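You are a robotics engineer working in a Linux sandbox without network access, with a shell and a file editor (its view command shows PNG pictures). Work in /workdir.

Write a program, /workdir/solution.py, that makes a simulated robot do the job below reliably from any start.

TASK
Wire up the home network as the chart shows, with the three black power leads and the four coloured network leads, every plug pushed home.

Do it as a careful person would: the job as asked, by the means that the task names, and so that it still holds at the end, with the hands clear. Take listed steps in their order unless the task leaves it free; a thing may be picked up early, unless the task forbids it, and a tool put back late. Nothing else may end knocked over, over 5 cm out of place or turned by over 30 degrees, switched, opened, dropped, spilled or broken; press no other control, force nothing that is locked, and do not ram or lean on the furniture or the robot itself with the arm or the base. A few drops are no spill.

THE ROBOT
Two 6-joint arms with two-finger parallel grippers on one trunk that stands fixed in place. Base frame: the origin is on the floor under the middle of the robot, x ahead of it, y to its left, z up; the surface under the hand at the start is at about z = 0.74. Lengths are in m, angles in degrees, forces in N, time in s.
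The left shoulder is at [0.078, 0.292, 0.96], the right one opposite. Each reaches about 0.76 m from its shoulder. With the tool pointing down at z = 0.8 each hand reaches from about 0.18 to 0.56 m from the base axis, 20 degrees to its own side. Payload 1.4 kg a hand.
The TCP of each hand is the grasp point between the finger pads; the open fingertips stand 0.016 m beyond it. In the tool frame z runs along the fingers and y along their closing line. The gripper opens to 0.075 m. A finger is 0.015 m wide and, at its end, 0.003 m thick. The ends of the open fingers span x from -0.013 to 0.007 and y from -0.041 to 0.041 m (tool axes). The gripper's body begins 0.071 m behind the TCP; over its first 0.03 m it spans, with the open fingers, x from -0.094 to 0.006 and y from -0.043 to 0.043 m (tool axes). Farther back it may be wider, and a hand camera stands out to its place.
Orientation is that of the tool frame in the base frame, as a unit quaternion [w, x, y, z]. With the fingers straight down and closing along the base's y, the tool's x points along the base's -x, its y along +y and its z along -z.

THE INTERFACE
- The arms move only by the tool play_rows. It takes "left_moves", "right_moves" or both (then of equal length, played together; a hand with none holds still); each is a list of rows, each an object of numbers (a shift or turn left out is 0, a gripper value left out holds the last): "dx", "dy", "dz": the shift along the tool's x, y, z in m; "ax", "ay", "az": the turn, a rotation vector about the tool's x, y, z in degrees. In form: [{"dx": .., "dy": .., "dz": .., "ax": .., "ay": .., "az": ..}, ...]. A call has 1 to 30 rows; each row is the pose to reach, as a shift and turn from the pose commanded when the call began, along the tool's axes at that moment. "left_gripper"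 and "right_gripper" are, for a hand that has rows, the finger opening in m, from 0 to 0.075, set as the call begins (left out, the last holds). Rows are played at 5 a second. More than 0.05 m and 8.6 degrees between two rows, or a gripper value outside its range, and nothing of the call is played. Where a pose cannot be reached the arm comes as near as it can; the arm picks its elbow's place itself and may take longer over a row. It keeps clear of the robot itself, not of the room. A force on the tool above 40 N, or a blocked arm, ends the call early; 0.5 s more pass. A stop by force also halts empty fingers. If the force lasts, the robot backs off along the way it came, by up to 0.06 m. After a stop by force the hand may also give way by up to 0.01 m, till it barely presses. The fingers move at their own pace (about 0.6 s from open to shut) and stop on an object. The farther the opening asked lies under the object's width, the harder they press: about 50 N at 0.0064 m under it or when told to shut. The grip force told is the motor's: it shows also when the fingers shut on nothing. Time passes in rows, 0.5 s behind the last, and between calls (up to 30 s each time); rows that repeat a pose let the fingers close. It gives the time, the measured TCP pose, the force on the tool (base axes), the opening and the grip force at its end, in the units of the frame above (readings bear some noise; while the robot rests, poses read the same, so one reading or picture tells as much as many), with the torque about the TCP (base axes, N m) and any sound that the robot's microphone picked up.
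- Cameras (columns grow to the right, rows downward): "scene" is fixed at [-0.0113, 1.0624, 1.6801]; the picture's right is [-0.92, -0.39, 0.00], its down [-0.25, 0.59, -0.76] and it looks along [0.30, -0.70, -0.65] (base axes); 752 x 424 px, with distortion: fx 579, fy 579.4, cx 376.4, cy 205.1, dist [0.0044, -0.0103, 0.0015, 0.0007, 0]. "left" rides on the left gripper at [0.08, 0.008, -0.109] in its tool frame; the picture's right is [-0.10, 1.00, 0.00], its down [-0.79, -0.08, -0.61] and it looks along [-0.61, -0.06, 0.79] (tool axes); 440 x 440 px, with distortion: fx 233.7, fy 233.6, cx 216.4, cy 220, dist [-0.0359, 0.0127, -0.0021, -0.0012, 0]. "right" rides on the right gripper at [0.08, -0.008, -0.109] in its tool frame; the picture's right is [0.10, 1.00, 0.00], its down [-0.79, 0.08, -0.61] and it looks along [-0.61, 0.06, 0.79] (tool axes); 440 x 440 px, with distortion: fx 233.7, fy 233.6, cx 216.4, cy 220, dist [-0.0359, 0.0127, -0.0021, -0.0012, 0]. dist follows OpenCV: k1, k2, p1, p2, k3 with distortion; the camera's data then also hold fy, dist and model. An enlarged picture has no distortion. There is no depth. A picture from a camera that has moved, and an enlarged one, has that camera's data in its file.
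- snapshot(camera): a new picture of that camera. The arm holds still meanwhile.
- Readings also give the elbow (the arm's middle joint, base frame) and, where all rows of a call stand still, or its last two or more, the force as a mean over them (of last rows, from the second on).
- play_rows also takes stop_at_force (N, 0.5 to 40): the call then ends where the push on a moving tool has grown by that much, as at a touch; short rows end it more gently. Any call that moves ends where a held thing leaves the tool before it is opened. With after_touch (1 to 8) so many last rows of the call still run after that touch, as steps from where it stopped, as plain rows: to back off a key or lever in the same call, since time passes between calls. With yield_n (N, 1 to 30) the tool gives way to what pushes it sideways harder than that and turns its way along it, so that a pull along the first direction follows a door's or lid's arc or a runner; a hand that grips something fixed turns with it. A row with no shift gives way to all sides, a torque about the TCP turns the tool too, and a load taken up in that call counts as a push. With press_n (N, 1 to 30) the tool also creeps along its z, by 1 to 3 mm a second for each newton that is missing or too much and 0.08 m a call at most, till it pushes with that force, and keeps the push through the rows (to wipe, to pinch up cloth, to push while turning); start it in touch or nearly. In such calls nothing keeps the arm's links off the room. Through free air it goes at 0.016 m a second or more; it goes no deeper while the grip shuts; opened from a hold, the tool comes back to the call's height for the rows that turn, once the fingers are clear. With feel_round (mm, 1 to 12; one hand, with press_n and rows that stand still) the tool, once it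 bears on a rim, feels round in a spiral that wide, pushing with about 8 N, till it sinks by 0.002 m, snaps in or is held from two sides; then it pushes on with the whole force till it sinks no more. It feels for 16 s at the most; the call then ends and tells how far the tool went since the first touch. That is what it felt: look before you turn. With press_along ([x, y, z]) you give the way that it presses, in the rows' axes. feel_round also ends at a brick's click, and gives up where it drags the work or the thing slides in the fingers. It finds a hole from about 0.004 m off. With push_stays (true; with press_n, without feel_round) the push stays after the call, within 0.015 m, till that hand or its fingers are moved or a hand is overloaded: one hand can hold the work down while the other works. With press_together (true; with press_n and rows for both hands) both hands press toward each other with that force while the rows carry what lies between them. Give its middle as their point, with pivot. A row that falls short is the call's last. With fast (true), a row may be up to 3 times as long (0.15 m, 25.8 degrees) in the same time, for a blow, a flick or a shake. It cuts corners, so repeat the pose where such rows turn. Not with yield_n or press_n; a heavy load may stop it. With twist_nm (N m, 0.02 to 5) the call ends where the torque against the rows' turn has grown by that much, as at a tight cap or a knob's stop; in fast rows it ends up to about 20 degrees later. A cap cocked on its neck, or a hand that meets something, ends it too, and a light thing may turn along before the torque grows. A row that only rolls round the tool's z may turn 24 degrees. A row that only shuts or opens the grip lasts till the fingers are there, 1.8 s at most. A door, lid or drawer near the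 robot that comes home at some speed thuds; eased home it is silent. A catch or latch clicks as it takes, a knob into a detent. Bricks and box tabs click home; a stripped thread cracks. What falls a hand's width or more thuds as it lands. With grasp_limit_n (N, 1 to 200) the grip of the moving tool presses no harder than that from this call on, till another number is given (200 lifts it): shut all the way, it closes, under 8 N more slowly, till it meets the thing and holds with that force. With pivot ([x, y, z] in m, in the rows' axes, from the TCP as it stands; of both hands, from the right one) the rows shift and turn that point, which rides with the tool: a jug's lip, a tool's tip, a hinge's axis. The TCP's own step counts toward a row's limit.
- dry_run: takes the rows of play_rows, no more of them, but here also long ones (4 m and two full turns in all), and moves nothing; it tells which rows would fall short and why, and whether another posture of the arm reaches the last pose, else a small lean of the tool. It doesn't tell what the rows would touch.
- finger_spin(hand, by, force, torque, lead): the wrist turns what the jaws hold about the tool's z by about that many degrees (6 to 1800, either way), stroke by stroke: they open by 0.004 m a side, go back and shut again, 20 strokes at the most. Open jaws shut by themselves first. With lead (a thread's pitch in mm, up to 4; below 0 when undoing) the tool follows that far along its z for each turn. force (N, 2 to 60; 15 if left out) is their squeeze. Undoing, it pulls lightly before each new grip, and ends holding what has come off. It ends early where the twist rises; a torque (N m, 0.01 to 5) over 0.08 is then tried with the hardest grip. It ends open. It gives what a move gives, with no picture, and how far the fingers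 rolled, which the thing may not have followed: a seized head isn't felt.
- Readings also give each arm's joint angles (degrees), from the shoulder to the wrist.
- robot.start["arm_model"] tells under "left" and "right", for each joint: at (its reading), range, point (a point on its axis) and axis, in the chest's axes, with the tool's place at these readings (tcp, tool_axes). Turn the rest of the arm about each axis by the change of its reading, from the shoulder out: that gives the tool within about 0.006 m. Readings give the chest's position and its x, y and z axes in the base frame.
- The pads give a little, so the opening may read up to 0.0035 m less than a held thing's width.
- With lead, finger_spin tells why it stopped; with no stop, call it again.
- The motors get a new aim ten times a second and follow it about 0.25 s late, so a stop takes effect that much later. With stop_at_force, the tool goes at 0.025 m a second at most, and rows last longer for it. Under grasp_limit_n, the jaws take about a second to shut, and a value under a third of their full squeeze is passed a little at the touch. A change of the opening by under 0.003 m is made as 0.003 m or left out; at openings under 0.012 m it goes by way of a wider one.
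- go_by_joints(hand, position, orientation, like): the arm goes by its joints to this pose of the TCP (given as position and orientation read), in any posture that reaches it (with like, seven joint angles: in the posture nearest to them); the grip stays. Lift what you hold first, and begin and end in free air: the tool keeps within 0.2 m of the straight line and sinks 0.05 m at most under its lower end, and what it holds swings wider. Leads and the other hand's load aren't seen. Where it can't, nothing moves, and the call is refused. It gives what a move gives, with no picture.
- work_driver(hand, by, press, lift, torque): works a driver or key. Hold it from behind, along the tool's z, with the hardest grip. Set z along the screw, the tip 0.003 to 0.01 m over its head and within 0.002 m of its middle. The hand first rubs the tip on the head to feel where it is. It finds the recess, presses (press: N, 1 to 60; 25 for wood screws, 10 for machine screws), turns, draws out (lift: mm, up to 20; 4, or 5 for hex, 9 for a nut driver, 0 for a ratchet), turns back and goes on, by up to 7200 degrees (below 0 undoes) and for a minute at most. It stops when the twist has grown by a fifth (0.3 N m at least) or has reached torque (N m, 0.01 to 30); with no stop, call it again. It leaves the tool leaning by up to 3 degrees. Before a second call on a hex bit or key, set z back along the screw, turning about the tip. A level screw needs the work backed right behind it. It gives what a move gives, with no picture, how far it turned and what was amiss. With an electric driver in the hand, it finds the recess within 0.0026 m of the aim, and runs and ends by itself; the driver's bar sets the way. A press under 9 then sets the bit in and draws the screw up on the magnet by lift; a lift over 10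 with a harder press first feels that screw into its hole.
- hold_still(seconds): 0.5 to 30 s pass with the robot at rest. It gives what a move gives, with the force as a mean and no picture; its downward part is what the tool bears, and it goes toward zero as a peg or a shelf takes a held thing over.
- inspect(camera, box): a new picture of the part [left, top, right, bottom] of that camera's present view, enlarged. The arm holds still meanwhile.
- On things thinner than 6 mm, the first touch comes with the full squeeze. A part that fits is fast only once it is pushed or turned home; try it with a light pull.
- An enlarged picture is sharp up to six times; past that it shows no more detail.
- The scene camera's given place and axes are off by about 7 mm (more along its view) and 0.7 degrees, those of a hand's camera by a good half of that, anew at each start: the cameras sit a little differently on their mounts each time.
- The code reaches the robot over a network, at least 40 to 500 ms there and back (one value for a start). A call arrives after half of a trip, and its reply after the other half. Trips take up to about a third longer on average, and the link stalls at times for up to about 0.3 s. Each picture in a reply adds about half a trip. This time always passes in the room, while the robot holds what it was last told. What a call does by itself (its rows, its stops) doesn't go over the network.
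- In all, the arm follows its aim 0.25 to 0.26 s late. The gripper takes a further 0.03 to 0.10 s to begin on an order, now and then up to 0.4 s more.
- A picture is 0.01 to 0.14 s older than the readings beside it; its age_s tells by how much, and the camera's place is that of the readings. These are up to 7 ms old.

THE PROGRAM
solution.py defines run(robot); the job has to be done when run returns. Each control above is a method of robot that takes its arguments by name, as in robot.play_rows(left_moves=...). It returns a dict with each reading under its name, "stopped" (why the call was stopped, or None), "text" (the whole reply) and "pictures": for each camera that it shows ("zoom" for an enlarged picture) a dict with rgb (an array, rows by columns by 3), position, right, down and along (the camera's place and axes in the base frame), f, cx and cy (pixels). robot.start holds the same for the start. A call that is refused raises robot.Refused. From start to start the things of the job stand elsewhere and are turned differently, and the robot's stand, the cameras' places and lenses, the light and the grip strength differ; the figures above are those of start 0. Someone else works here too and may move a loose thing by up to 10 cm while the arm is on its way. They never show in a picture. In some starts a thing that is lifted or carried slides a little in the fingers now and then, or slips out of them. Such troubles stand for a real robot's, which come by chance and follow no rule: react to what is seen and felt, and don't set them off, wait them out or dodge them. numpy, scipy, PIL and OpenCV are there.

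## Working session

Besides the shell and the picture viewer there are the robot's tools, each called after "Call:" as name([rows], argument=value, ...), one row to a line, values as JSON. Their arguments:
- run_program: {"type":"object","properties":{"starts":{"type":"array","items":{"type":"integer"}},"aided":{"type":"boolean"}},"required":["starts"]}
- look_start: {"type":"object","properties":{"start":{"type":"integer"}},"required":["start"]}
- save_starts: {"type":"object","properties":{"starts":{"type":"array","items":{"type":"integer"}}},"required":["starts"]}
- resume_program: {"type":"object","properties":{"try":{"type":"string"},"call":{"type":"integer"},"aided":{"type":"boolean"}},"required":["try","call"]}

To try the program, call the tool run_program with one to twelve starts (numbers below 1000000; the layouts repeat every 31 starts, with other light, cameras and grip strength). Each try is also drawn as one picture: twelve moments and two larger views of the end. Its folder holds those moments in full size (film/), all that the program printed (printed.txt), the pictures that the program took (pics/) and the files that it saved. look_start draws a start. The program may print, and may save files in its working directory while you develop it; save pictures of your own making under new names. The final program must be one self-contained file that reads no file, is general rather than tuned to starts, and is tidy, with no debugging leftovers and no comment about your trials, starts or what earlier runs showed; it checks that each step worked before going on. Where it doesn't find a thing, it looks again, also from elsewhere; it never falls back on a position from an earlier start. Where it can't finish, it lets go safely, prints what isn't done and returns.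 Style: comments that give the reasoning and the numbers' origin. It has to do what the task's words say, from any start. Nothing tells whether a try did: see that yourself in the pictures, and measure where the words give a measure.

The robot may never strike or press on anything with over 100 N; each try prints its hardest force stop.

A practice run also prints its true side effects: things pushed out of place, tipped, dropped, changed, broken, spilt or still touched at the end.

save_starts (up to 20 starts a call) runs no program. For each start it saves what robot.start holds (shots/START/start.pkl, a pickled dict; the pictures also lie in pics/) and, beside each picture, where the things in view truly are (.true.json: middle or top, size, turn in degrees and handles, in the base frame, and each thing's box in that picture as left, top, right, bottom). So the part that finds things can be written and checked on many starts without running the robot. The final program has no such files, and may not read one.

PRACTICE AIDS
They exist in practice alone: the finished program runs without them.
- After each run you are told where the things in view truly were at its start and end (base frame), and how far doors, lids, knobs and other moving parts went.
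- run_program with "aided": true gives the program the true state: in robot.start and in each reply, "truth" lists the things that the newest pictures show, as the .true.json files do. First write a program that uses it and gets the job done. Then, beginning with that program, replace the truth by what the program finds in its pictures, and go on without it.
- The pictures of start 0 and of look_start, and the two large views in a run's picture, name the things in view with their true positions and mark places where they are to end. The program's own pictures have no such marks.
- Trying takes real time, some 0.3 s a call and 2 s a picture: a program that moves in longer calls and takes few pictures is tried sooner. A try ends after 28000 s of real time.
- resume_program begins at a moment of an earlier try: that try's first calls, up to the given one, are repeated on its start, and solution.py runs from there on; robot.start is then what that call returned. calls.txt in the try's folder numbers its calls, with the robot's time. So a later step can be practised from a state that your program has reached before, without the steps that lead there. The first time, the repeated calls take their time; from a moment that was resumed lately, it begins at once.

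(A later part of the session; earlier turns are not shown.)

```bash
cd /workdir; cat solution.py; wc -l dev/{v,r,p,k,s,c,j,d}.py
```

```text
import sys
sys.path.insert(0,"/workdir/dev")
from e10 import run
   197 dev/v.py
   132 dev/r.py
   122 dev/p.py
   295 dev/k.py
   241 dev/s.py
   146 dev/c.py
   636 dev/j.py
    62 dev/d.py
  1831 total
```

```bash
cd /workdir/dev; cat v.py r.py
```

```text
import numpy as np, cv2
from scipy.spatial.transform import Rotation

MM = 0.001

def pose(rotation=np.eye(3), position=(0, 0, 0)):
    T = np.eye(4)
    T[:3, :3], T[:3, 3] = rotation, position
    return T

def inverse(T):
    return pose(T[:3, :3].T, -T[:3, :3].T @ T[:3, 3])

def apply(T, points):
    return np.asarray(points, float) @ T[:3, :3].T + T[:3, 3]

def turn(vector):
    return cv2.Rodrigues(np.asarray(vector, float))[0]

def turn_of(rotation):
    return Rotation.from_matrix(rotation).as_rotvec()

def unit(v):
    return v / (np.linalg.norm(v, axis=-1, keepdims=True) + 1e-12)

def sample(image, pixels):
    """Bilinear samples of an image at an array of pixels of any shape."""
    flat = np.asarray(pixels, np.float32).reshape(-1, 2)
    count = len(flat)
    flat = np.resize(flat, (-(-count // 1024), 1024, 2))
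    values = cv2.remap(image, flat, None, cv2.INTER_LINEAR, borderMode=cv2.BORDER_REPLICATE)
    return values.reshape(-1, *image.shape[2:])[:count].reshape(*np.shape(pixels)[:-1], *image.shape[2:])

class Picture:
    def __init__(self, data):
        self.rgb = np.asarray(data["rgb"])
        self.focal = np.array([data["f"], data.get("fy", data["f"])], float)
        self.centre = np.array([data["cx"], data["cy"]], float)
        self.dist = np.array(data.get("dist", np.zeros(5)), float)
        axes = np.array([data["right"], data["down"], data["along"]], float).T
        self.reported = pose(Rotation.from_matrix(axes).as_matrix(), data["position"])
        self.smooth = cv2.GaussianBlur(self.rgb.astype(np.float32) + 12, (0, 0), 0.7)
        self.log = np.log(self.smooth)
        self.free = np.ones(self.rgb.shape[:2], np.float32)
        self.free[:2] = self.free[-2:] = self.free[:, :2] = self.free[:, -2:] = 0

    def __getstate__(self):  #DEV
        return {k: (v.astype(np.uint8) if k == "free" else v) for k, v in self.__dict__.items() if k not in ("smooth", "log", "shares", "blind")}  #DEV
    def __setstate__(self, state):  #DEV
        self.__dict__.update(state); self.free = self.free.astype(np.float32)  #DEV
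        self.smooth = cv2.GaussianBlur(self.rgb.astype(np.float32) + 12, (0, 0), 0.7); self.log = np.log(self.smooth)  #DEV

    def project(self, points):
        depth = np.maximum(points[..., 2], 0.01)
        x, y = points[..., 0] / depth, points[..., 1] / depth
        k1, k2, p1, p2, _ = self.dist
        r2 = np.minimum(x * x + y * y, 4)
        radial = 1 + k1 * r2 + k2 * r2 * r2
        return np.stack([x * radial + 2 * p1 * x * y + p2 * (r2 + 2 * x * x),
                         y * radial + 2 * p2 * x * y + p1 * (r2 + 2 * y * y)], -1) * self.focal + self.centre

    def rays(self, pixels):
        flat = ((np.asarray(pixels, float) - self.centre) / self.focal).reshape(-1, 1, 2)
        flat = cv2.undistortPoints(flat, np.eye(3), self.dist).reshape(-1, 2)
        return np.c_[flat, np.ones(len(flat))]

    def sees(self, pixels):
        return sample(self.free, pixels) > 0.99

class Edges:
    """Short bits of outline: a point, the edge's direction, the way across it and the step in log colour that way."""
    def __init__(self, table=np.zeros((0, 13))):
        self.table = table
        self.point, self.along, self.across, self.step, self.weight = table[:, :3], table[:, 3:6], table[:, 6:9], table[:, 9:12], table[:, 12]
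    def __add__(self, other): return Edges(np.vstack([self.table, other.table]))
    def __getitem__(self, which): return Edges(self.table[which])
    def __len__(self): return len(self.table)
    @staticmethod
    def of(point, along, across, step, weight=1.0):
        table = np.zeros((len(point), 13))
        table[:, :3], table[:, 3:6], table[:, 6:9], table[:, 9:12], table[:, 12] = point, along, across, step, weight
        return Edges(table)
    @staticmethod
    def line(a, b, across, step, spacing, weight=1.0):
        a, b = np.array(a, float), np.array(b, float)
        n = max(1, round(np.linalg.norm(b - a) / spacing))
        return Edges.of(a + np.outer((np.arange(n) + 0.5) / n, b - a), unit(b - a), across, step, weight)
    def seen(self, picture, T):
        """Pixels and normals in the picture; T takes the model into the camera's frame."""
        pixel = picture.project(apply(T, self.point))
        along = unit(picture.project(apply(T, self.point + 1e-4 * self.along)) - pixel)
        normal = along[:, ::-1] * [1, -1]
        side = ((picture.project(apply(T, self.point + 1e-4 * self.across)) - pixel) * normal).sum(1)
        return pixel, normal * np.where(side < 0, -1, 1)[:, None]

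def find_edges(picture, pixel, normal, step, reach):
    """For each edge, the offset along its normal of the best colour step within reach, and that step's strength."""
    offsets = np.arange(-np.ceil(reach) - 2.5, np.ceil(reach) + 2.6, 0.5)
    along = normal[:, ::-1] * [1, -1]
    grid = pixel[:, None, None] + offsets[None, :, None, None] * normal[:, None, None] + np.arange(-1, 2)[None, None, :, None] * along[:, None, None]
    profile = sample(picture.smooth, grid).mean(2)
    rise, level, offsets = profile[:, 2:] - profile[:, :-2], profile[:, 1:-1], offsets[1:-1]
    slope = np.einsum("nkc,nc->nk", rise / level, step)
    peak = np.zeros_like(slope)
    peak[:, 3:-3] = (slope * (slope >= np.roll(slope, 1, 1)) * (slope > np.roll(slope, -1, 1)) * (slope > 0))[:, 3:-3]
    rows = np.arange(len(slope))
    best = np.clip(np.argmax(peak * np.exp(-0.5 * (offsets / reach) ** 2), 1), 3, len(offsets) - 4)
    strength = peak[rows, best]
    # A relative step peaks on the dark side of a blurred edge, so the place is taken from the plain step.
    plain = np.einsum("nkc,nc->nk", rise, step / level[rows, best])
    best = best - 2 + np.argmax(plain[rows[:, None], best[:, None] + np.arange(-2, 3)], 1)
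    l, m, r = (plain[rows, best + k] for k in (-1, 0, 1))
    return offsets[best] + np.clip(0.25 * (r - l) / np.maximum(2 * m - l - r, 1e-6), -0.5, 0.5), strength

LIGHT = np.ones(3) / 3
WOOD = np.array([0.8, 0, -0.8])

def nudge(T, twist, about):
    """T after a small turn (first three) about a point of the camera's frame and a shift (last three)."""
    R = turn(twist[:3])
    return pose(R, about - R @ about + twist[3:]) @ T

def twist_between(T, start, about):
    change = T @ inverse(start)
    return np.r_[turn_of(change[:3, :3]), apply(change, about) - about]

def search(picture, edges, poses, reach, faint=0.04):
    """The best of the poses, each also tried shifted over the picture by up to reach pixels."""
    kinds, kind = np.unique(np.round(np.abs(unit(edges.step)), 1), axis=0, return_inverse=True)
    maps = {}
    def response(k, sign, sector):
        if (k, sign, sector) not in maps:
            first = np.flatnonzero(kind == k)[0]
            step = edges.step[first] * signs[first] * sign
            channel = picture.log @ step.astype(np.float32)
            dy, dx = np.gradient(channel)
            a = sector * np.pi / 8
            across, along = dx * np.cos(a) + dy * np.sin(a), dx * np.sin(a) - dy * np.cos(a)
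            value = across / (np.hypot(across, 1.5 * along) + faint) * picture.free
            maps[k, sign, sector] = np.pad(cv2.GaussianBlur(value.astype(np.float32), (0, 0), 0.8), 2 * reach)
        return maps[k, sign, sector]
    signs = np.sign(edges.step[:, 0] + 1e-9)
    best = (-np.inf,)
    height, width = picture.free.shape
    for T in poses:
        pixel, normal = edges.seen(picture, T)
        sector = np.round(np.arctan2(normal[:, 1], normal[:, 0]) * 8 / np.pi).astype(int)
        sector = (sector + 8 * (signs < 0)) % 16
        score = np.zeros((2 * reach + 1, 2 * reach + 1), np.float32)
        corner = np.round(pixel).astype(int) + reach
        inside = (corner >= 0).all(1) & (corner < [width + 2 * reach, height + 2 * reach]).all(1)
        for i in np.flatnonzero(inside):
            x, y = corner[i]
            score += edges.weight[i] * response(kind[i], 1, sector[i])[y:y + 2 * reach + 1, x:x + 2 * reach + 1]
        _, top, _, where = cv2.minMaxLoc(score)
        if top > best[0]:
            best = (top, T, np.array(where) - reach, pixel, inside)
    _, T, shift, pixel, inside = best
    return T, pixel + shift, inside

def jacobian(picture, points, about):
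    """How the pixels of points (camera frame) move with a twist about a point."""
    base = picture.project(points)
    moves = [np.cross(axis, points - about) for axis in np.eye(3)] + list(np.eye(3))
    return np.stack([(picture.project(points + 1e-5 * m) - base) / 1e-5 for m in moves], -1)

def align(pictures, edges, T, stiffness, about, reaches, guess=None, swell=0.0):
    """Pose (model to camera) at which the edges lie on colour steps. stiffness is the 6x6 prior on the twist from T.
    swell (pixels) is how much thicker or thinner than the model blur may make the whole outline look."""
    start, twist = T, np.zeros(6) if guess is None else twist_between(guess, T, about)
    for reach in reaches:
        T = nudge(start, twist, about)
        rows, offsets, weights, tried = [], [], [], 0
        for picture in pictures:
            pixel, normal = edges.seen(picture, T)
            ok = picture.sees(pixel)
            if ok.any():
                offset, strength = find_edges(picture, pixel[ok], normal[ok], edges.step[ok], reach)
                rows.append(np.einsum("nk,nkj->nj", normal[ok], jacobian(picture, apply(T, edges.point[ok]), about + twist[3:])))
                offsets.append(offset)
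                weights.append(edges.weight[ok] * np.clip(strength / 0.03 - 1, 0, 1))
                tried += edges.weight[ok].sum()
        if not rows:
            return T, 0, 0, np.zeros((6, 6))
        J, offset, weight = np.vstack(rows), np.concatenate(offsets), np.concatenate(weights)
        misfit = offset
        for scale in (reach / 1.5, reach / 3, reach / 3, reach / 4):
            w = weight / (1 + (misfit / scale) ** 2) ** 2
            common = w * swell ** 2 / (0.5 + w.sum() * swell ** 2)
            weighted = J.T * w - np.outer(J.T @ w, common)
            information = weighted @ J
            step = np.linalg.solve(information + stiffness, weighted @ offset - stiffness @ twist)
            misfit = offset - J @ step
            misfit = misfit - common @ misfit
        twist = twist + step
    hits = (weight * (abs(misfit) < 0.5 * reach)).sum()
    return nudge(start, twist, about), hits, hits / tried, information
from v import *

PORTS = dict(zip(["modem LAN", "modem 9V", "router 12V", "router WAN", "router LAN1", "router LAN2", "backup 9V", "backup 12V", "backup 5V",
                  "switch 5V", "switch 1", "switch 2", "switch 3", "wall STUDY", "wall LOFT"],
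                 MM * np.array([313, 273, 212, 172, 132, 90, 35, -3, -41, -98, -136, -174, -212, -271, -313])))
PORT_Z, BOARD_Z, TOP_Z, BOARD_Y, BOARD_X = 45 * MM, 26.6 * MM, 70 * MM, 360 * MM, 5.5 * MM
WHITE, BLACK, NAVY, BROWN = (0.3, 0), (-1.2, 0), (-0.8, -0.6), (-0.5, 0.8)
DEVICES = {"modem": (340, 244, WHITE), "router": (234, 68, BLACK), "backup": (58, -64, WHITE), "switch": (-74, -236, NAVY), "wall": (-246, -338, WHITE)}

def port_edges(name):
    y, dark = PORTS[name], DEVICES[name.split()[0]][2] != WHITE
    edges, middle = Edges(), np.array([0, y, PORT_Z])
    for grow, step in ([(-0.25 * MM, LIGHT), (1.05 * MM, -LIGHT)] if dark else [(0, LIGHT)]):
        if name.endswith("V"):
            a = np.arange(12) * np.pi / 6
            out = np.c_[0 * a, np.cos(a), np.sin(a)]
            edges += Edges.of(middle + out * (3.15 * MM + grow), np.cross(out, [1, 0, 0]), out, step)
        else:
            for out, half, run in (([0, 1, 0], 6.4, [0, 0, 3.5]), ([0, 0, 1], 4.5, [0, 5, 0])):
                for side in (-1, 1):
                    at = middle + side * np.array(out) * (half * MM + grow)
                    edges += Edges.line(at - MM * np.array(run), at + MM * np.array(run), side * np.array(out), step, 2.4 * MM)
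    return edges

def frame_edges():
    edges = Edges.line([BOARD_X, -BOARD_Y, 0], [BOARD_X, BOARD_Y, 0], [0, 0, 1], WOOD, 6 * MM, 0.5)
    for left, right, look in DEVICES.values():
        a, b = (left - 4) * MM, (right + 4) * MM
        edges += Edges.line([2 * MM, a, BOARD_Z], [2 * MM, b, BOARD_Z], [0, 0, -1], WOOD, 6 * MM, 0.5)
        edges += Edges.line([1.75 * MM, a, 68.3 * MM], [1.75 * MM, b, 68.3 * MM], [0, 0, 1], LIGHT, 6 * MM, 0.3)
    return edges

def rack_patches():
    points, looks = [], []
    for y in np.arange(-372, 373, 8.0):
        device = [look for left, right, look in DEVICES.values() if right < y < left]
        rows = [(-8, 0, WHITE)]
        if abs(y) < 357: rows += [(5, 6, BROWN), (5, 16, BROWN)]
        else: rows += [(0, 6, WHITE), (0, 18, WHITE)]
        if device: rows += [(0, 34, device[0]), (0, 53, device[0]), (10, 70, np.add(device[0], (0.3, 0))), (40, 70, np.add(device[0], (0.3, 0)))]
        points += [(x, y, z) for x, z, _ in rows]
        looks += [look for _, _, look in rows]
    return np.array(points) * MM, np.array(looks, float)

def rack_likeness(picture, poses, stride=1):
    points, looks = (a[::stride] for a in rack_patches())
    image = np.dstack([picture.log @ LIGHT.astype(np.float32), picture.log[..., 0] - picture.log[..., 2], picture.free])
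    values = sample(image, picture.project((np.einsum("nij,mj->nmi", poses[:, :3, :3], points) + poses[:, None, :3, 3]).astype(np.float32)))
    seen = (values[..., 2:] > 0.99).astype(np.float32)
    count = seen.sum(1, keepdims=True) + 1e-6
    a, b = ((v - (v * seen).sum(1, keepdims=True) / count) * seen for v in (values[..., :2], looks[None].astype(np.float32)))
    a, b = a * np.float32([1, 1.5]), b * np.float32([1, 1.5])
    return (a * b).sum((1, 2)) / np.sqrt((a * a).sum((1, 2)) * (b * b).sum((1, 2)) + 1e-6) * (count[:, 0, 0] / len(points)) ** 0.25

def locate_rack(picture, T, spread, about, seed):
    """The pose (rack to camera) that looks most like the picture, among random twists from T with that covariance."""
    rng, root = np.random.default_rng(seed), np.linalg.cholesky(spread)
    def poses(x):
        twists, moves = x @ root.T, np.tile(np.eye(4), (len(x), 1, 1))
        moves[:, :3, :3] = Rotation.from_rotvec(twists[:, :3]).as_matrix()
        moves[:, :3, 3] = about - moves[:, :3, :3] @ about + twists[:, 3:]
        return moves @ T
    x = rng.normal(size=(5000, 6))
    for shrink in (0.3, 0.2, 0.12, 0.08, 0.05, 0.03, 0):
        score = rack_likeness(picture, poses(x), 3 if shrink > 0.15 else 1) - 0.002 * (x ** 2).sum(1)
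        best = x[np.argsort(-score)[:25]]
        x = np.vstack([best, np.repeat(best, 25, 0) + shrink * rng.normal(size=(625, 6))])
    return poses(best[:1])[0]

FINGER_Z = MM * np.array([17.3, 15, 12, 6, 0, -8, -15, -25, -35, -45])
FINGER_OUT = MM * np.array([2.4, 2.94, 3.49, 4.48, 5.52, 6.74, 8.61, 12.81, 16.82, 20.89])
FINGER_BACK = MM * np.array([6.0, 6.07, 6.1, 6.2, 6.3, 6.4, 6.5, 6.6, 6.7, 6.87])
FINGER_FRONT = MM * np.array([-5.2, -6.9, -9.45, -15, -19.8, -24.7, -29.1, -35.9, -50, -65])
PAD = 0.38 * MM

def finger_edges(gap):
    edges = Edges()
    for side in (-1, 1):
        outer = np.c_[FINGER_BACK, side * (gap / 2 + PAD + FINGER_OUT), FINGER_Z]
        inner = np.c_[FINGER_FRONT, np.full(10, side * (gap / 2 + PAD)), FINGER_Z]
        for k in range(1, 9):
            edges += Edges.line(outer[k], outer[k + 1], [0, side, 0], LIGHT, 2.5 * MM)
            if k < 7 and gap > 0.04:
                edges += Edges.line(inner[k], inner[k + 1], [0, -side, 0], LIGHT, 3 * MM)
        edges += Edges.of(MM * np.array([[5.07, 0, 17.3]] * 2) + np.outer(gap / 2 + PAD + MM * np.array([1, 1.6]), [0, side, 0]), [0, 1, 0], [0, 0, 1], LIGHT, 2)
    return edges

def mask_hand(picture, mount, gap, margin):
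    hidden = np.zeros(picture.free.shape, np.uint8)
    def fill(points):
        pixels = picture.project(apply(inverse(mount), points))
        cv2.fillConvexPoly(hidden, cv2.convexHull(np.round(np.clip(pixels, -3000, 3000)).astype(np.int32)), 1)
    z, out, front = np.r_[FINGER_Z, -0.06], np.r_[FINGER_OUT, 0.027], np.r_[FINGER_FRONT, -0.09]
    for side in (-1, 1):
        rings = [[(x, side * (gap / 2 + PAD + y), h) for x in (0.0065, f) for y in (0, o)] for h, o, f in zip(z, out, front)]
        for a, b in zip(rings, rings[1:]):
            fill(np.array(a + b))
    fill(np.array([(x, y, h) for x in (0.008, -0.09) for y in (-0.06, 0.06) for h in (-0.055, -0.12)]))
    size = 2 * int(margin * picture.focal[0] / 0.14) + 1
    picture.free[cv2.dilate(hidden, cv2.getStructuringElement(cv2.MORPH_ELLIPSE, (size, size))) > 0] = 0

RACK = sum((port_edges(n) for n in PORTS), frame_edges())
def fit_rack(picture, T, wide=False, edges=RACK):
    about = apply(T, [0, np.clip(inverse(T)[1, 3], -0.3, 0.3), PORT_Z])
    scale = picture.focal[0] / 234
    tries = [nudge(T, np.r_[0, 0, r, about * k], about) for r in (np.arange(-3, 4) * 0.015 if wide else (-0.012, 0, 0.012)) for k in ((-0.06, -0.04, -0.02, 0, 0.02, 0.04, 0.06) if wide else (-0.02, 0, 0.02))]
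    best, pixel, inside = search(picture, edges, tries, 22 if wide else 10)
    J = jacobian(picture, apply(best, edges.point[inside]), about).reshape(-1, 6)
    prior = np.diag([1 / 0.03 ** 2] * 3 + [1 / 0.01 ** 2] * 3)
    shift = (pixel - edges.seen(picture, best)[0])[inside].ravel()
    best = nudge(best, np.linalg.solve(J.T @ J + 30 * prior, J.T @ shift), about)
    return align([picture], edges, T, 0.25 * prior, about, [3, 2.5, 2, 1.5, 1.5], guess=best)

def draw(picture, sets, up=2, gamma=0.7):
    im = cv2.resize((255 * (picture.rgb / 255.) ** gamma).astype(np.uint8), None, fx=up, fy=up, interpolation=cv2.INTER_CUBIC)
    for edges, T, colour in sets:
        px = edges.seen(picture, T)[0]
        for q, ok in zip(px, picture.sees(px)):
            x, y = np.round((q + .5) * up - .5).astype(int)
            if ok: im[y:y + 1 + (up > 1), x:x + 1 + (up > 1)] = colour
    return im


def device_ends(camera):
    """The upright edges at the white devices' ends that a camera there sees in outline, against the board or a dark neighbour."""
    edges = Edges()
    for left, right, look in DEVICES.values():
        for y, inwards in ((left, -1), (right, 1)):
            if look == WHITE and 0.005 < inwards * (camera[1] - y * MM) < -0.9 * camera[0]:
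                step, top = (-WOOD, 46) if abs(y) > 300 else (LIGHT, 64)
                edges += Edges.line(*(MM * np.array([2, y + 0.2 * inwards, z]) for z in (30, top)), [0, inwards, 0], step, 2 * MM)
    return edges
```

```bash
cd /workdir/dev; cat p.py k.py
```

```text
from r import *

HUES = {"red": np.array([1, -0.5, -0.5]), "yellow": np.array([0.5, 0.5, -1]), "green": np.array([-0.6, 1, -0.4]),
        "blue": np.array([-0.9, -0.1, 1]), "black": -LIGHT}

def block(x0, x1, half_y, half_z, bevel=0):
    half, middle = np.array([(x1 - x0) / 2, half_y, half_z]), np.array([(x0 + x1) / 2, 0, 0])
    signs = np.array([(a, b, c) for a in (-1, 1) for b in (-1, 1) for c in (-1, 1)])
    return MM * np.vstack([middle + signs * (half - bevel * (1 - axis)) for axis in np.eye(3)])

def cone(x0, x1, r0, r1):
    a = np.arange(16) * np.pi / 8
    return MM * np.vstack([np.c_[np.full(16, x), r * np.cos(a), r * np.sin(a)] for x, r in ((x0, r0), (x1, r1))])

def plug_parts(colour):
    """Boot, body and nose."""
    if colour == "black":
        return [cone(-35.2, -23.5, 3.05, 4.6), block(-23.5, 0, 6, 6, 2.3), cone(0, 9, 2.5, 2.5)]
    return [cone(-35.2, -23.5, 3.05, 4.6), block(-23.5, 0, 7, 6, 2.3), block(0, 13, 5.5, 4)]

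def inside(polygon, pixels, margin=0.0):
    """Whether pixels lie in a convex polygon (in the order that cv2.convexHull gives), by more than margin."""
    run = unit(np.roll(polygon, -1, 0) - polygon)
    offset = pixels[:, None] - polygon
    return ((run[:, 0] * offset[..., 1] - run[:, 1] * offset[..., 0]) > margin).all(1)

def outline(parts, picture, T, spacing):
    """For each convex part: samples of its silhouette (vertex indices, fraction), and its polygon."""
    result = []
    for part in parts:
        pixels = picture.project(apply(T, part))
        hull = cv2.convexHull(pixels.astype(np.float32), returnPoints=False).ravel()
        a, b = hull, np.roll(hull, -1)
        ends = np.cumsum(np.linalg.norm(pixels[b] - pixels[a], axis=1))
        at = np.arange(spacing / 2, ends[-1], spacing)
        k = np.searchsorted(ends, at)
        starts = np.r_[0, ends[:-1]]
        result.append((a[k], b[k], ((at - starts[k]) / (ends[k] - starts[k]))[:, None], pixels[hull]))
    return result

def plug_edges(colour, picture, T, spacing=2.5, nose=True):
    parts = plug_parts(colour)
    lines = outline(parts, picture, T, spacing)
    edges = Edges()
    from_front = inverse(T)[0, 3] > 0
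    for i, (part, (a, b, f, _)) in enumerate(zip(parts, lines)):
        point = part[a] + f * (part[b] - part[a])
        pixel = picture.project(apply(T, point))
        if i < 2:
            ok = ~inside(lines[1 - i][3], pixel, -0.7)
            if from_front: ok &= ~inside(lines[2][3], pixel, -0.7)
            if i == 0: ok &= part[a, 0] != part[b, 0]
            step, weight = HUES[colour], 1
        else:
            ok = ~inside(lines[1][3], pixel, -1.5) & nose
            step, weight = (-LIGHT if colour == "black" else LIGHT), 0.3
        edges += Edges.of(point[ok], unit(part[b] - part[a])[ok], (part.mean(0) - point)[ok], step, weight)
    return edges

PLUG_MIDDLE = np.array([-12 * MM, 0, 0])

def doubt(roll, pitch, yaw, along, across, up):
    """A plug's covariance in its own axes, from degrees and millimetres."""
    return np.diag(np.r_[np.radians([roll, pitch, yaw]), MM * np.array([along, across, up])] ** 2)

def fit_plug(picture, T, colour, spread, reach=0, turns=(0,), nose=True):
    """Plug to camera from a guess T and its covariance; also the new covariance and the share of the outline that was found."""
    about, axes = apply(T, PLUG_MIDDLE), np.kron(np.eye(2), T[:3, :3])
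    stiffness = 0.5 * axes @ np.linalg.inv(spread) @ axes.T
    scale = picture.focal[0] / np.linalg.norm(about) * MM
    guess, edges = T, plug_edges(colour, picture, T, max(2.5, scale), nose)
    if reach:
        best, pixel, inside = search(picture, edges, [nudge(T, np.r_[T[:3, 2] * a, 0, 0, 0], about) for a in turns], int(reach / MM * scale), 0.3)
        if inside.any():
            J = jacobian(picture, apply(best, edges.point[inside]), about).reshape(-1, 6)
            shift = (pixel - edges.seen(picture, best)[0])[inside].ravel()
            guess = nudge(best, np.linalg.solve(J.T @ J + 30 * stiffness, J.T @ shift), about)
    for size in (1.5, 1.0, 0.6):
        edges = plug_edges(colour, picture, guess, max(2.5, 0.7 * scale), nose)
        guess, _, share, information = align([picture], edges, T, 4 * stiffness, about, [max(1.5, size * scale)] * 2, guess, 0.25 * scale)
    return guess, 0.5 * axes.T @ np.linalg.inv(stiffness + information / 4) @ axes, share

def rolled(plug, angle):
    return plug @ pose(turn([angle, 0, 0]))

def find_latch(picture, T, colour):
    """A network plug's grey latch reaches back over its coloured body. Gives the roll from T at which such a stripe shows, or None."""
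    hue, angles = unit(HUES[colour] - HUES[colour].mean()), np.radians(np.arange(-60, 61, 3))
    def tint(points):
        return sample(picture.log, picture.project(points)) @ hue
    sideways = 2.4 * MM * unit(np.cross(T[:3, 0], T[:3, 3]))
    latch = np.array([apply(rolled(T, angle), LATCH) for angle in angles])
    body = np.median(tint(apply(T, np.outer(np.linspace(-20, -8, 7), [MM, 0, 0]))))
    stripe = np.mean(np.minimum(tint(latch + sideways), tint(latch - sideways)) - tint(latch), 1) / max(body, 0.3)
    if DEBUG_LATCH is not None: DEBUG_LATCH.append(stripe.max())  #DEV
    return angles[stripe.argmax()] if stripe.max() > 0.35 else None

LATCH = MM * np.array([(-6, 0, 8.8), (-7, 0, 9.1), (-8, 0, 9.4)])
DEBUG_LATCH = None  #DEV

def contrast(picture, T, colour):
    """The mean step in colour across a plug's outline; a black plug's shadow has the same shape, but a smaller step."""
    edges = plug_edges(colour, picture, T)
    pixel, normal = edges.seen(picture, T)
    steps = ((sample(picture.log, pixel + 2 * normal) - sample(picture.log, pixel - 2 * normal)) * edges.step).sum(1)
    return np.mean(steps * edges.weight * picture.sees(pixel))

def fit_lying_plug(picture, T, colour, spread, reach, rolls):
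    """As fit_plug, for a plug that the twist in its cable may have rolled by one of these angles (degrees)."""
    fits = [fit_plug(picture, rolled(T, np.radians(roll)), colour, spread, reach, (-0.12, 0, 0.12)) for roll in rolls]
    return fits[np.argmax([contrast(picture, fit[0], colour) + 0.03 * (roll == 0) for fit, roll in zip(fits, rolls)])]

def fit_held_plug(picture, T, colour, spread):
    """As fit_plug, for a plug between the pads. If it isn't where it is expected, it has slid or tipped between them.
    A network plug's nose is left out: from behind it is as grey as the table."""
    nose = colour == "black"
    fits = [fit_plug(picture, T, colour, spread + doubt(0.5, 2, 0.5, 0.7, 0.3, 0.7), 3 * MM, nose=nose)]
    if fits[0][2] < 0.8:
        for pitch in np.radians([-30, -20, -10, 0, 10, 20]):
            tipped = nudge(T, np.r_[T[:3, 1] * pitch, 0, 0, 0], apply(T, PLUG_MIDDLE))
            fits.append(fit_plug(picture, tipped, colour, spread + doubt(1, 5, 1, 5, 0.3, 2.5), 7 * MM, nose=nose))
    return max(fits, key=lambda fit: fit[2] + 0.15 * (fit is fits[0]))
from p import *

SIDES = ("left", "right")
JOINTS = [0, 1, 3, 4, 5, 6]

def twist_pose(twist):
    return pose(turn(twist[:3]), twist[3:])

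def tool_pose(position, yaw=0.0, lean=0.0, roll=0.0):
    """The tool pointing down, then leaned so that the fingers point ahead, then turned about the vertical (degrees)."""
    return pose(Rotation.from_euler("ZXY", [yaw, roll, -lean], degrees=True).as_matrix() @ np.diag([-1.0, 1.0, -1.0]), position)

def shifted(T, x=0.0, y=0.0, z=0.0):
    return pose(position=(x, y, z)) @ T

class Chain:
    def __init__(self, model, chest):
        self.at = np.radians(model["at"])[JOINTS]
        self.range = np.radians(model["range"])[JOINTS]
        self.range[2, 0] = np.radians(42)
        self.points = np.array(model["point"])[JOINTS] + chest
        self.axes = unit(np.array(model["axis"])[JOINTS])
        self.tool = pose(Rotation.from_matrix(np.array(model["tool_axes"]).T).as_matrix(), np.array(model["tcp"]) + chest)

    def joints(self, q):
        T, points, axes = np.eye(4), [], []
        for point, axis, angle in zip(self.points, self.axes, q - self.at):
            points.append(apply(T, point))
            axes.append(T[:3, :3] @ axis)
            R = turn(axis * angle)
            T = T @ pose(R, point - R @ point)
        return T @ self.tool, np.array(points), np.array(axes)

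    def forward(self, q):
        T, points, axes = self.joints(q)
        return T, np.vstack([axes.T, np.cross(axes, T[:3, 3] - points).T])

    def clearance(self, q):
        """How far the hand (its camera and a ball round its body) is from where the robot stops it: a bar across the trunk's front
        and the upper arm. The sizes follow the limits that dry_run reports."""
        T, points, _ = self.joints(q)
        hand = apply(T, [(0.091, 0, -0.124), (-0.033, 0, -0.048)])
        gaps = []
        for a, b in (np.array([(0.123, -0.4, 0.829), (0.123, 0.4, 0.829)]), points[1:3]):
            nearest = a + np.outer(np.clip((hand - a) @ (b - a) / ((b - a) @ (b - a)), 0, 1), b - a)
            gaps.append(np.linalg.norm(hand - nearest, axis=1) - [0.057, 0.115])
        return np.min(gaps)

    def solve(self, target, q):
        """Joint angles near q that come closest to the target, and whether they reach it."""
        for _ in range(40):
            T, J = self.forward(q)
            error = twist_between(target, T, T[:3, 3])
            if np.abs(error).max() < 1e-5:
                return q, True
            step = np.linalg.solve(J.T @ J + 1e-5 * np.eye(6), J.T @ error)
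            q = q + step / max(1, np.abs(step).max() / 0.4)
        return q, False

    def room(self, q):
        """The least distance of a joint from its end."""
        return np.minimum(q - self.range[:, 0], self.range[:, 1] - q).min()

class Belief:
    """Kalman filter: the rack's place (x, y, z, yaw) and per arm 6 joint offsets, 6 passing errors, 6 errors of the camera's mount."""
    PASSING = np.array([0.003] * 3 + [0.8 * MM] * 3)

    def __init__(self):
        self.reset()

    def reset(self):
        arm = np.r_[[0.025] * 3, [0.045] * 3, self.PASSING, [0.006] * 3, 3 * MM, 3 * MM, 4.5 * MM]
        self.x = np.r_[0.52, 0.04, 0.738, np.zeros(37)]
        self.P = np.diag(np.r_[0.08, 0.1, 0.007, 0.1, arm, arm] ** 2)

    def rack(self, x=None):
        x = self.x if x is None else x
        return pose(turn([0, 0, x[3]]), x[:3])

    def fade(self, first, share):
        part = slice(first, first + 6)
        self.x[part] *= share
        self.P[part] *= share
        self.P[:, part] *= share
        self.P[part, part] += (1 - share ** 2) * np.diag(self.PASSING ** 2)

    def slope(self, model, about):
        T = model(self.x)
        return np.array([twist_between(model(self.x + 1e-6 * e), T, about) for e in np.eye(len(self.x))]).T * 1e6

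    def update(self, H, information, pull):
        gain = self.P @ H.T @ np.linalg.inv(np.eye(len(H)) + information @ H @ self.P @ H.T)
        self.x = self.x + gain @ pull
        self.P = self.P - gain @ information @ H @ self.P
        self.P = (self.P + self.P.T) / 2

    def observe(self, model, about, pictures, edges, reaches, guess, least, rough=1.0):
        """Fits the edges, whose pose in the camera is model(x), and takes the fit in if it is a good one."""
        noise, floor = 0.5, rough ** 2 * np.diag([0.001 ** 2] * 3 + [(0.2 * MM) ** 2] * 3)
        T, H = model(self.x), self.slope(model, about)
        spread = H @ self.P @ H.T + floor
        stiffness = noise ** 2 * np.linalg.inv(4 * spread)
        fitted, hits, share, information = align(pictures, edges, T, stiffness, about, reaches, guess)
        twist = twist_between(fitted, T, about)
        surprise = twist @ np.linalg.solve(spread, twist)
        good = hits > 20 and share > least and surprise < 40
        if DEBUG: print(f"   observe hits {hits:.0f} share {share:.2f} surprise {surprise:.1f} {np.round(np.degrees(twist[:3]),2)} {np.round(twist[3:]*1e3,1)} {good}")
        if good:
            limit = np.linalg.inv(noise ** 2 * np.eye(6) + information @ floor)
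            self.update(H, limit @ information, limit @ (information + stiffness) @ twist)
        return good

DEBUG = False

class Trouble(Exception):
    """A step didn't go as planned; the hand lets go and the job is looked at afresh."""

JOINT_STIFFNESS = np.array([350, 350, 350, 20, 20, 20.0])
TRAVEL_Z = 0.11

class Arm:
    def __init__(self, robot, side, belief):
        self.robot, self.side, self.belief = robot, side, belief
        self.sign = 1 if side == "left" else -1
        self.first = 4 + 18 * SIDES.index(side)
        self.chain = Chain(robot.start["arm_model"][side], np.array(robot.start["chest position"]))
        self.reading, self.sounds, self.posture = None, [], list(robot.start[side + "_joint angles"])
        self.read(robot.start)
        self.told_mount = inverse(self.reading) @ Picture(robot.start["pictures"][side]).reported

    def read(self, reply):
        w, x, y, z = reply[self.side + "_orientation"]
        reading = pose(Rotation.from_quat([x, y, z, w]).as_matrix(), reply[self.side + "_position"])
        if self.reading is not None:
            moved = twist_between(reading, self.reading, self.reading[:3, 3])
            self.belief.fade(self.first + 6, np.exp(-np.linalg.norm(moved[3:]) / 0.25 - np.linalg.norm(moved[:3]) / 0.8))
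        self.reading, self.reply = reading, reply
        self.q = np.radians(reply[self.side + "_joint angles"])[JOINTS]
        self.gap, self.force = reply[self.side + "_finger_gap"], np.array(reply[self.side + "_force"])

    def mount(self, x=None):
        x = self.belief.x if x is None else x
        return pose(position=x[self.first + 15:self.first + 18]) @ self.told_mount @ pose(turn(x[self.first + 12:self.first + 15]))

    def tool(self, x=None):
        """The tool's true pose in the rack's frame."""
        x = self.belief.x if x is None else x
        offsets, passing = x[self.first:self.first + 6], x[self.first + 6:self.first + 12]
        bend = self.chain.forward(self.q + offsets)[0] @ inverse(self.chain.forward(self.q)[0])
        return inverse(self.belief.rack(x)) @ bend @ self.reading @ twist_pose(passing)

    def camera(self, x=None):
        return self.tool(x) @ self.mount(x)

    def reading_for(self, target):
        """What the motors read when the tool truly stands at the target."""
        offsets, passing = self.belief.x[self.first:self.first + 6], self.belief.x[self.first + 6:self.first + 12]
        true = self.belief.rack() @ target @ inverse(twist_pose(passing))
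        q, _ = self.chain.solve(true, self.q + offsets)
        return self.chain.forward(q - offsets)[0] @ inverse(self.chain.forward(q)[0]) @ true

    def play(self, goals, step=0.035, grip=None, gently=False):
        """Passes through poses that are given from the tool's present one, in rows of at most step and 7.5 degrees."""
        poses = [np.eye(4)]
        for goal in goals:
            last = poses[-1]
            rotation, shift = turn_of(last[:3, :3].T @ goal[:3, :3]), goal[:3, 3] - last[:3, 3]
            count = int(max(np.linalg.norm(shift) / step, np.linalg.norm(rotation) / 0.13)) + 1
            poses += [pose(last[:3, :3] @ turn(rotation * k / count), last[:3, 3] + shift * k / count) for k in range(1, count + 1)]
        for first in range(0, len(poses) - 1, 30):
            moves = [inverse(poses[first]) @ T for T in poses[first + 1:first + 31]]
            rows = [dict(zip(("dx", "dy", "dz", "ax", "ay", "az"), map(float, np.r_[T[:3, 3], np.degrees(turn_of(T[:3, :3]))]))) for T in moves]
            options = {self.side + "_moves": rows}
            if grip is not None:
                options[self.side + "_gripper"] = float(grip)
            if gently:
                options["stop_at_force"] = 20
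            reply = self.ask(self.robot.play_rows, **options)
            self.read(reply)
            if reply["stopped"] or "out of reach" in reply["text"]:
                raise Trouble(reply["stopped"] or "the arm fell short of its aim")

    def ask(self, control, **arguments):
        reply = control(**arguments)
        if reply.get("heard"):
            self.sounds.append(str(reply["heard"]))
        return reply

    def heard(self, sound):
        return any(sound in text for text in self.sounds)

    def grip(self, gap):
        self.play([np.eye(4)] * 3, grip=gap)

    def go(self, *targets, **options):
        goals = [inverse(self.reading) @ self.reading_for(target) for target in targets]
        self.play(goals + goals[-1:], **options)

    def set_down(self, path):
        self.go(*path[:-1], step=0.015)
        self.go(path[-1], step=0.015, gently=True)

    def reaches(self, *targets):
        """Whether the arm can pass these poses one after the other."""
        offsets, q = self.belief.x[self.first:self.first + 6], self.q
        for target in targets:
            q, solved = self.chain.solve(self.belief.rack() @ target, q + offsets)
            q = q - offsets
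            if not solved or self.chain.room(q) < 0.04 or self.chain.clearance(q) < 0.005:
                return False
        return True

    def travel(self, target, **options):
        """To the target by way of a height that clears the rack and the leads; the way bulges where the straight one can't be taken."""
        start, end = (shifted(T, z=max(0, TRAVEL_Z - T[2, 3])) for T in (self.tool(), target))
        twist = twist_between(end, start, start[:3, 3])
        ways = [[shifted(nudge(start, share * twist, start[:3, 3]), x, 0, z) for share in (0.2, 0.4, 0.6, 0.8)]
                for x, z in ((0, 0), (0.04, 0), (-0.04, 0), (0, 0.05), (0.08, 0.02))]
        self.go(start, *next((way for way in ways if self.reaches(*way)), []), end, target, **options)

    def swing(self, target):
        """To the target by the joints, in the posture of the start."""
        goal = self.reading_for(target)
        self.read(self.ask(self.robot.go_by_joints, hand=self.side, position=goal[:3, 3].tolist(), like=self.posture,
                           orientation=np.roll(Rotation.from_matrix(goal[:3, :3]).as_quat(), 1).tolist()))

    def settle(self, target, tolerance, tries=6):
        """Friction makes small moves fall short or jump, so the miss (mm along the rack's axes) is taken out bit by bit."""
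        for _ in range(tries):
            miss, tool = self.miss(target), self.tool()
            if (np.abs(miss[3:]) < MM * np.array(tolerance)).all() and np.abs(miss[:3]).max() < 0.03 or np.linalg.norm(self.force) > 12:
                break
            self.go(nudge(tool, -0.6 * miss, tool[:3, 3]))

    def loaded(self, target, point, force):
        """The command under which the soft joints hold the tool at the target while a point of it pushes ahead with that force."""
        goal = self.reading_for(target)
        q, _ = self.chain.solve(goal @ inverse(self.reading) @ self.chain.forward(self.q)[0], self.q)
        T, J = self.chain.forward(q)
        push = self.belief.rack()[:3, 0] * force
        give = J.T @ np.r_[np.cross(T[:3, :3] @ point, push), push] / JOINT_STIFFNESS
        return goal @ inverse(T) @ self.chain.forward(q + give)[0]

    def miss(self, target, point=(0, 0, 0)):
        tool = self.tool()
        return twist_between(tool, target, apply(target, point))

    def snapshot(self, margin=2 * MM):
        picture = Picture(self.ask(self.robot.snapshot, camera=self.side)["pictures"][self.side])
        self.wide = picture
        self.reading = picture.reported @ inverse(self.told_mount)
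        if margin: mask_hand(picture, self.mount(), self.gap, margin)
        return picture

    def zoom(self, point, half, margin=1 * MM):
        """An enlarged picture round a point of the rack's frame, about half (m) to each side of it."""
        local = apply(inverse(self.camera()), point)
        size = self.wide.free.shape[0]
        reach = int(np.clip(half / np.linalg.norm(local) * self.wide.focal[0], size / 12, size / 2 - 1))
        x, y = np.clip(np.round(self.wide.project(local)), reach, size - reach)
        picture = Picture(self.ask(self.robot.inspect, camera=self.side, box=[int(x - reach), int(y - reach), int(x + reach), int(y + reach)])["pictures"]["zoom"])
        if margin: mask_hand(picture, self.mount(), self.gap, margin)
        return picture

    def see_fingers(self):
        pictures = [self.snapshot(0)]
        edges, model = finger_edges(self.gap), lambda x: inverse(self.mount(x))
        T = model(self.belief.x)
        about = T[:3, 3]
        best, _, _ = found = search(pictures[0], edges, [nudge(T, np.r_[0, 0, 0, about * k], about) for k in np.arange(-3, 4) * 0.02], 16)
        shift = (found[1] - edges.seen(pictures[0], best)[0]).mean(0) / pictures[0].focal * best[2, 3]
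        guess = nudge(best, np.r_[0, 0, 0, shift, 0], about)
        pictures.append(self.zoom(apply(self.tool(), [0, 0, -0.008]), 0.052, 0))
        guess = align(pictures[:1], edges, T, np.diag([1 / 0.007 ** 2] * 3 + [1 / 0.004 ** 2] * 3), about, [3, 2], guess)[0]
        return self.belief.observe(model, about, pictures, edges, [3, 2, 1.5, 1.5], guess, 0.6)

    def see_rack(self, pictures, edges=RACK, guess=None, rough=1.0):
        model = lambda x: inverse(self.camera(x))
        return self.belief.observe(model, self.facing(), pictures, edges + device_ends(self.camera()[:3, 3]), (3, 2.5, 2, 1.5), guess, 0.5, rough)

    def facing(self):
        """The point of the rack in front of the camera, in the camera's frame."""
        return apply(inverse(self.camera()), [0, np.clip(self.camera()[1, 3], -0.3, 0.3), PORT_Z])

    def find_rack(self, rough=1.0):
        """Looks for the rack in all the places where the filter allows it to be."""
        picture, model = self.snapshot(4 * MM), lambda x: inverse(self.camera(x))
        T, H = model(self.belief.x), self.belief.slope(model, self.facing())
        spread = 1.5 * H @ self.belief.P @ H.T + np.diag([0.005] * 3 + [0.002] * 3) ** 2
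        for seed in range(3):
            found = locate_rack(picture, T, spread, self.facing(), seed)
            guess = max((fit_rack(picture, start, wide) for start, wide in ((found, False), (found, True), (T, False))), key=lambda fit: fit[1])[0]
            if self.see_rack([picture], guess=guess, rough=rough):
                return True
        return False
```

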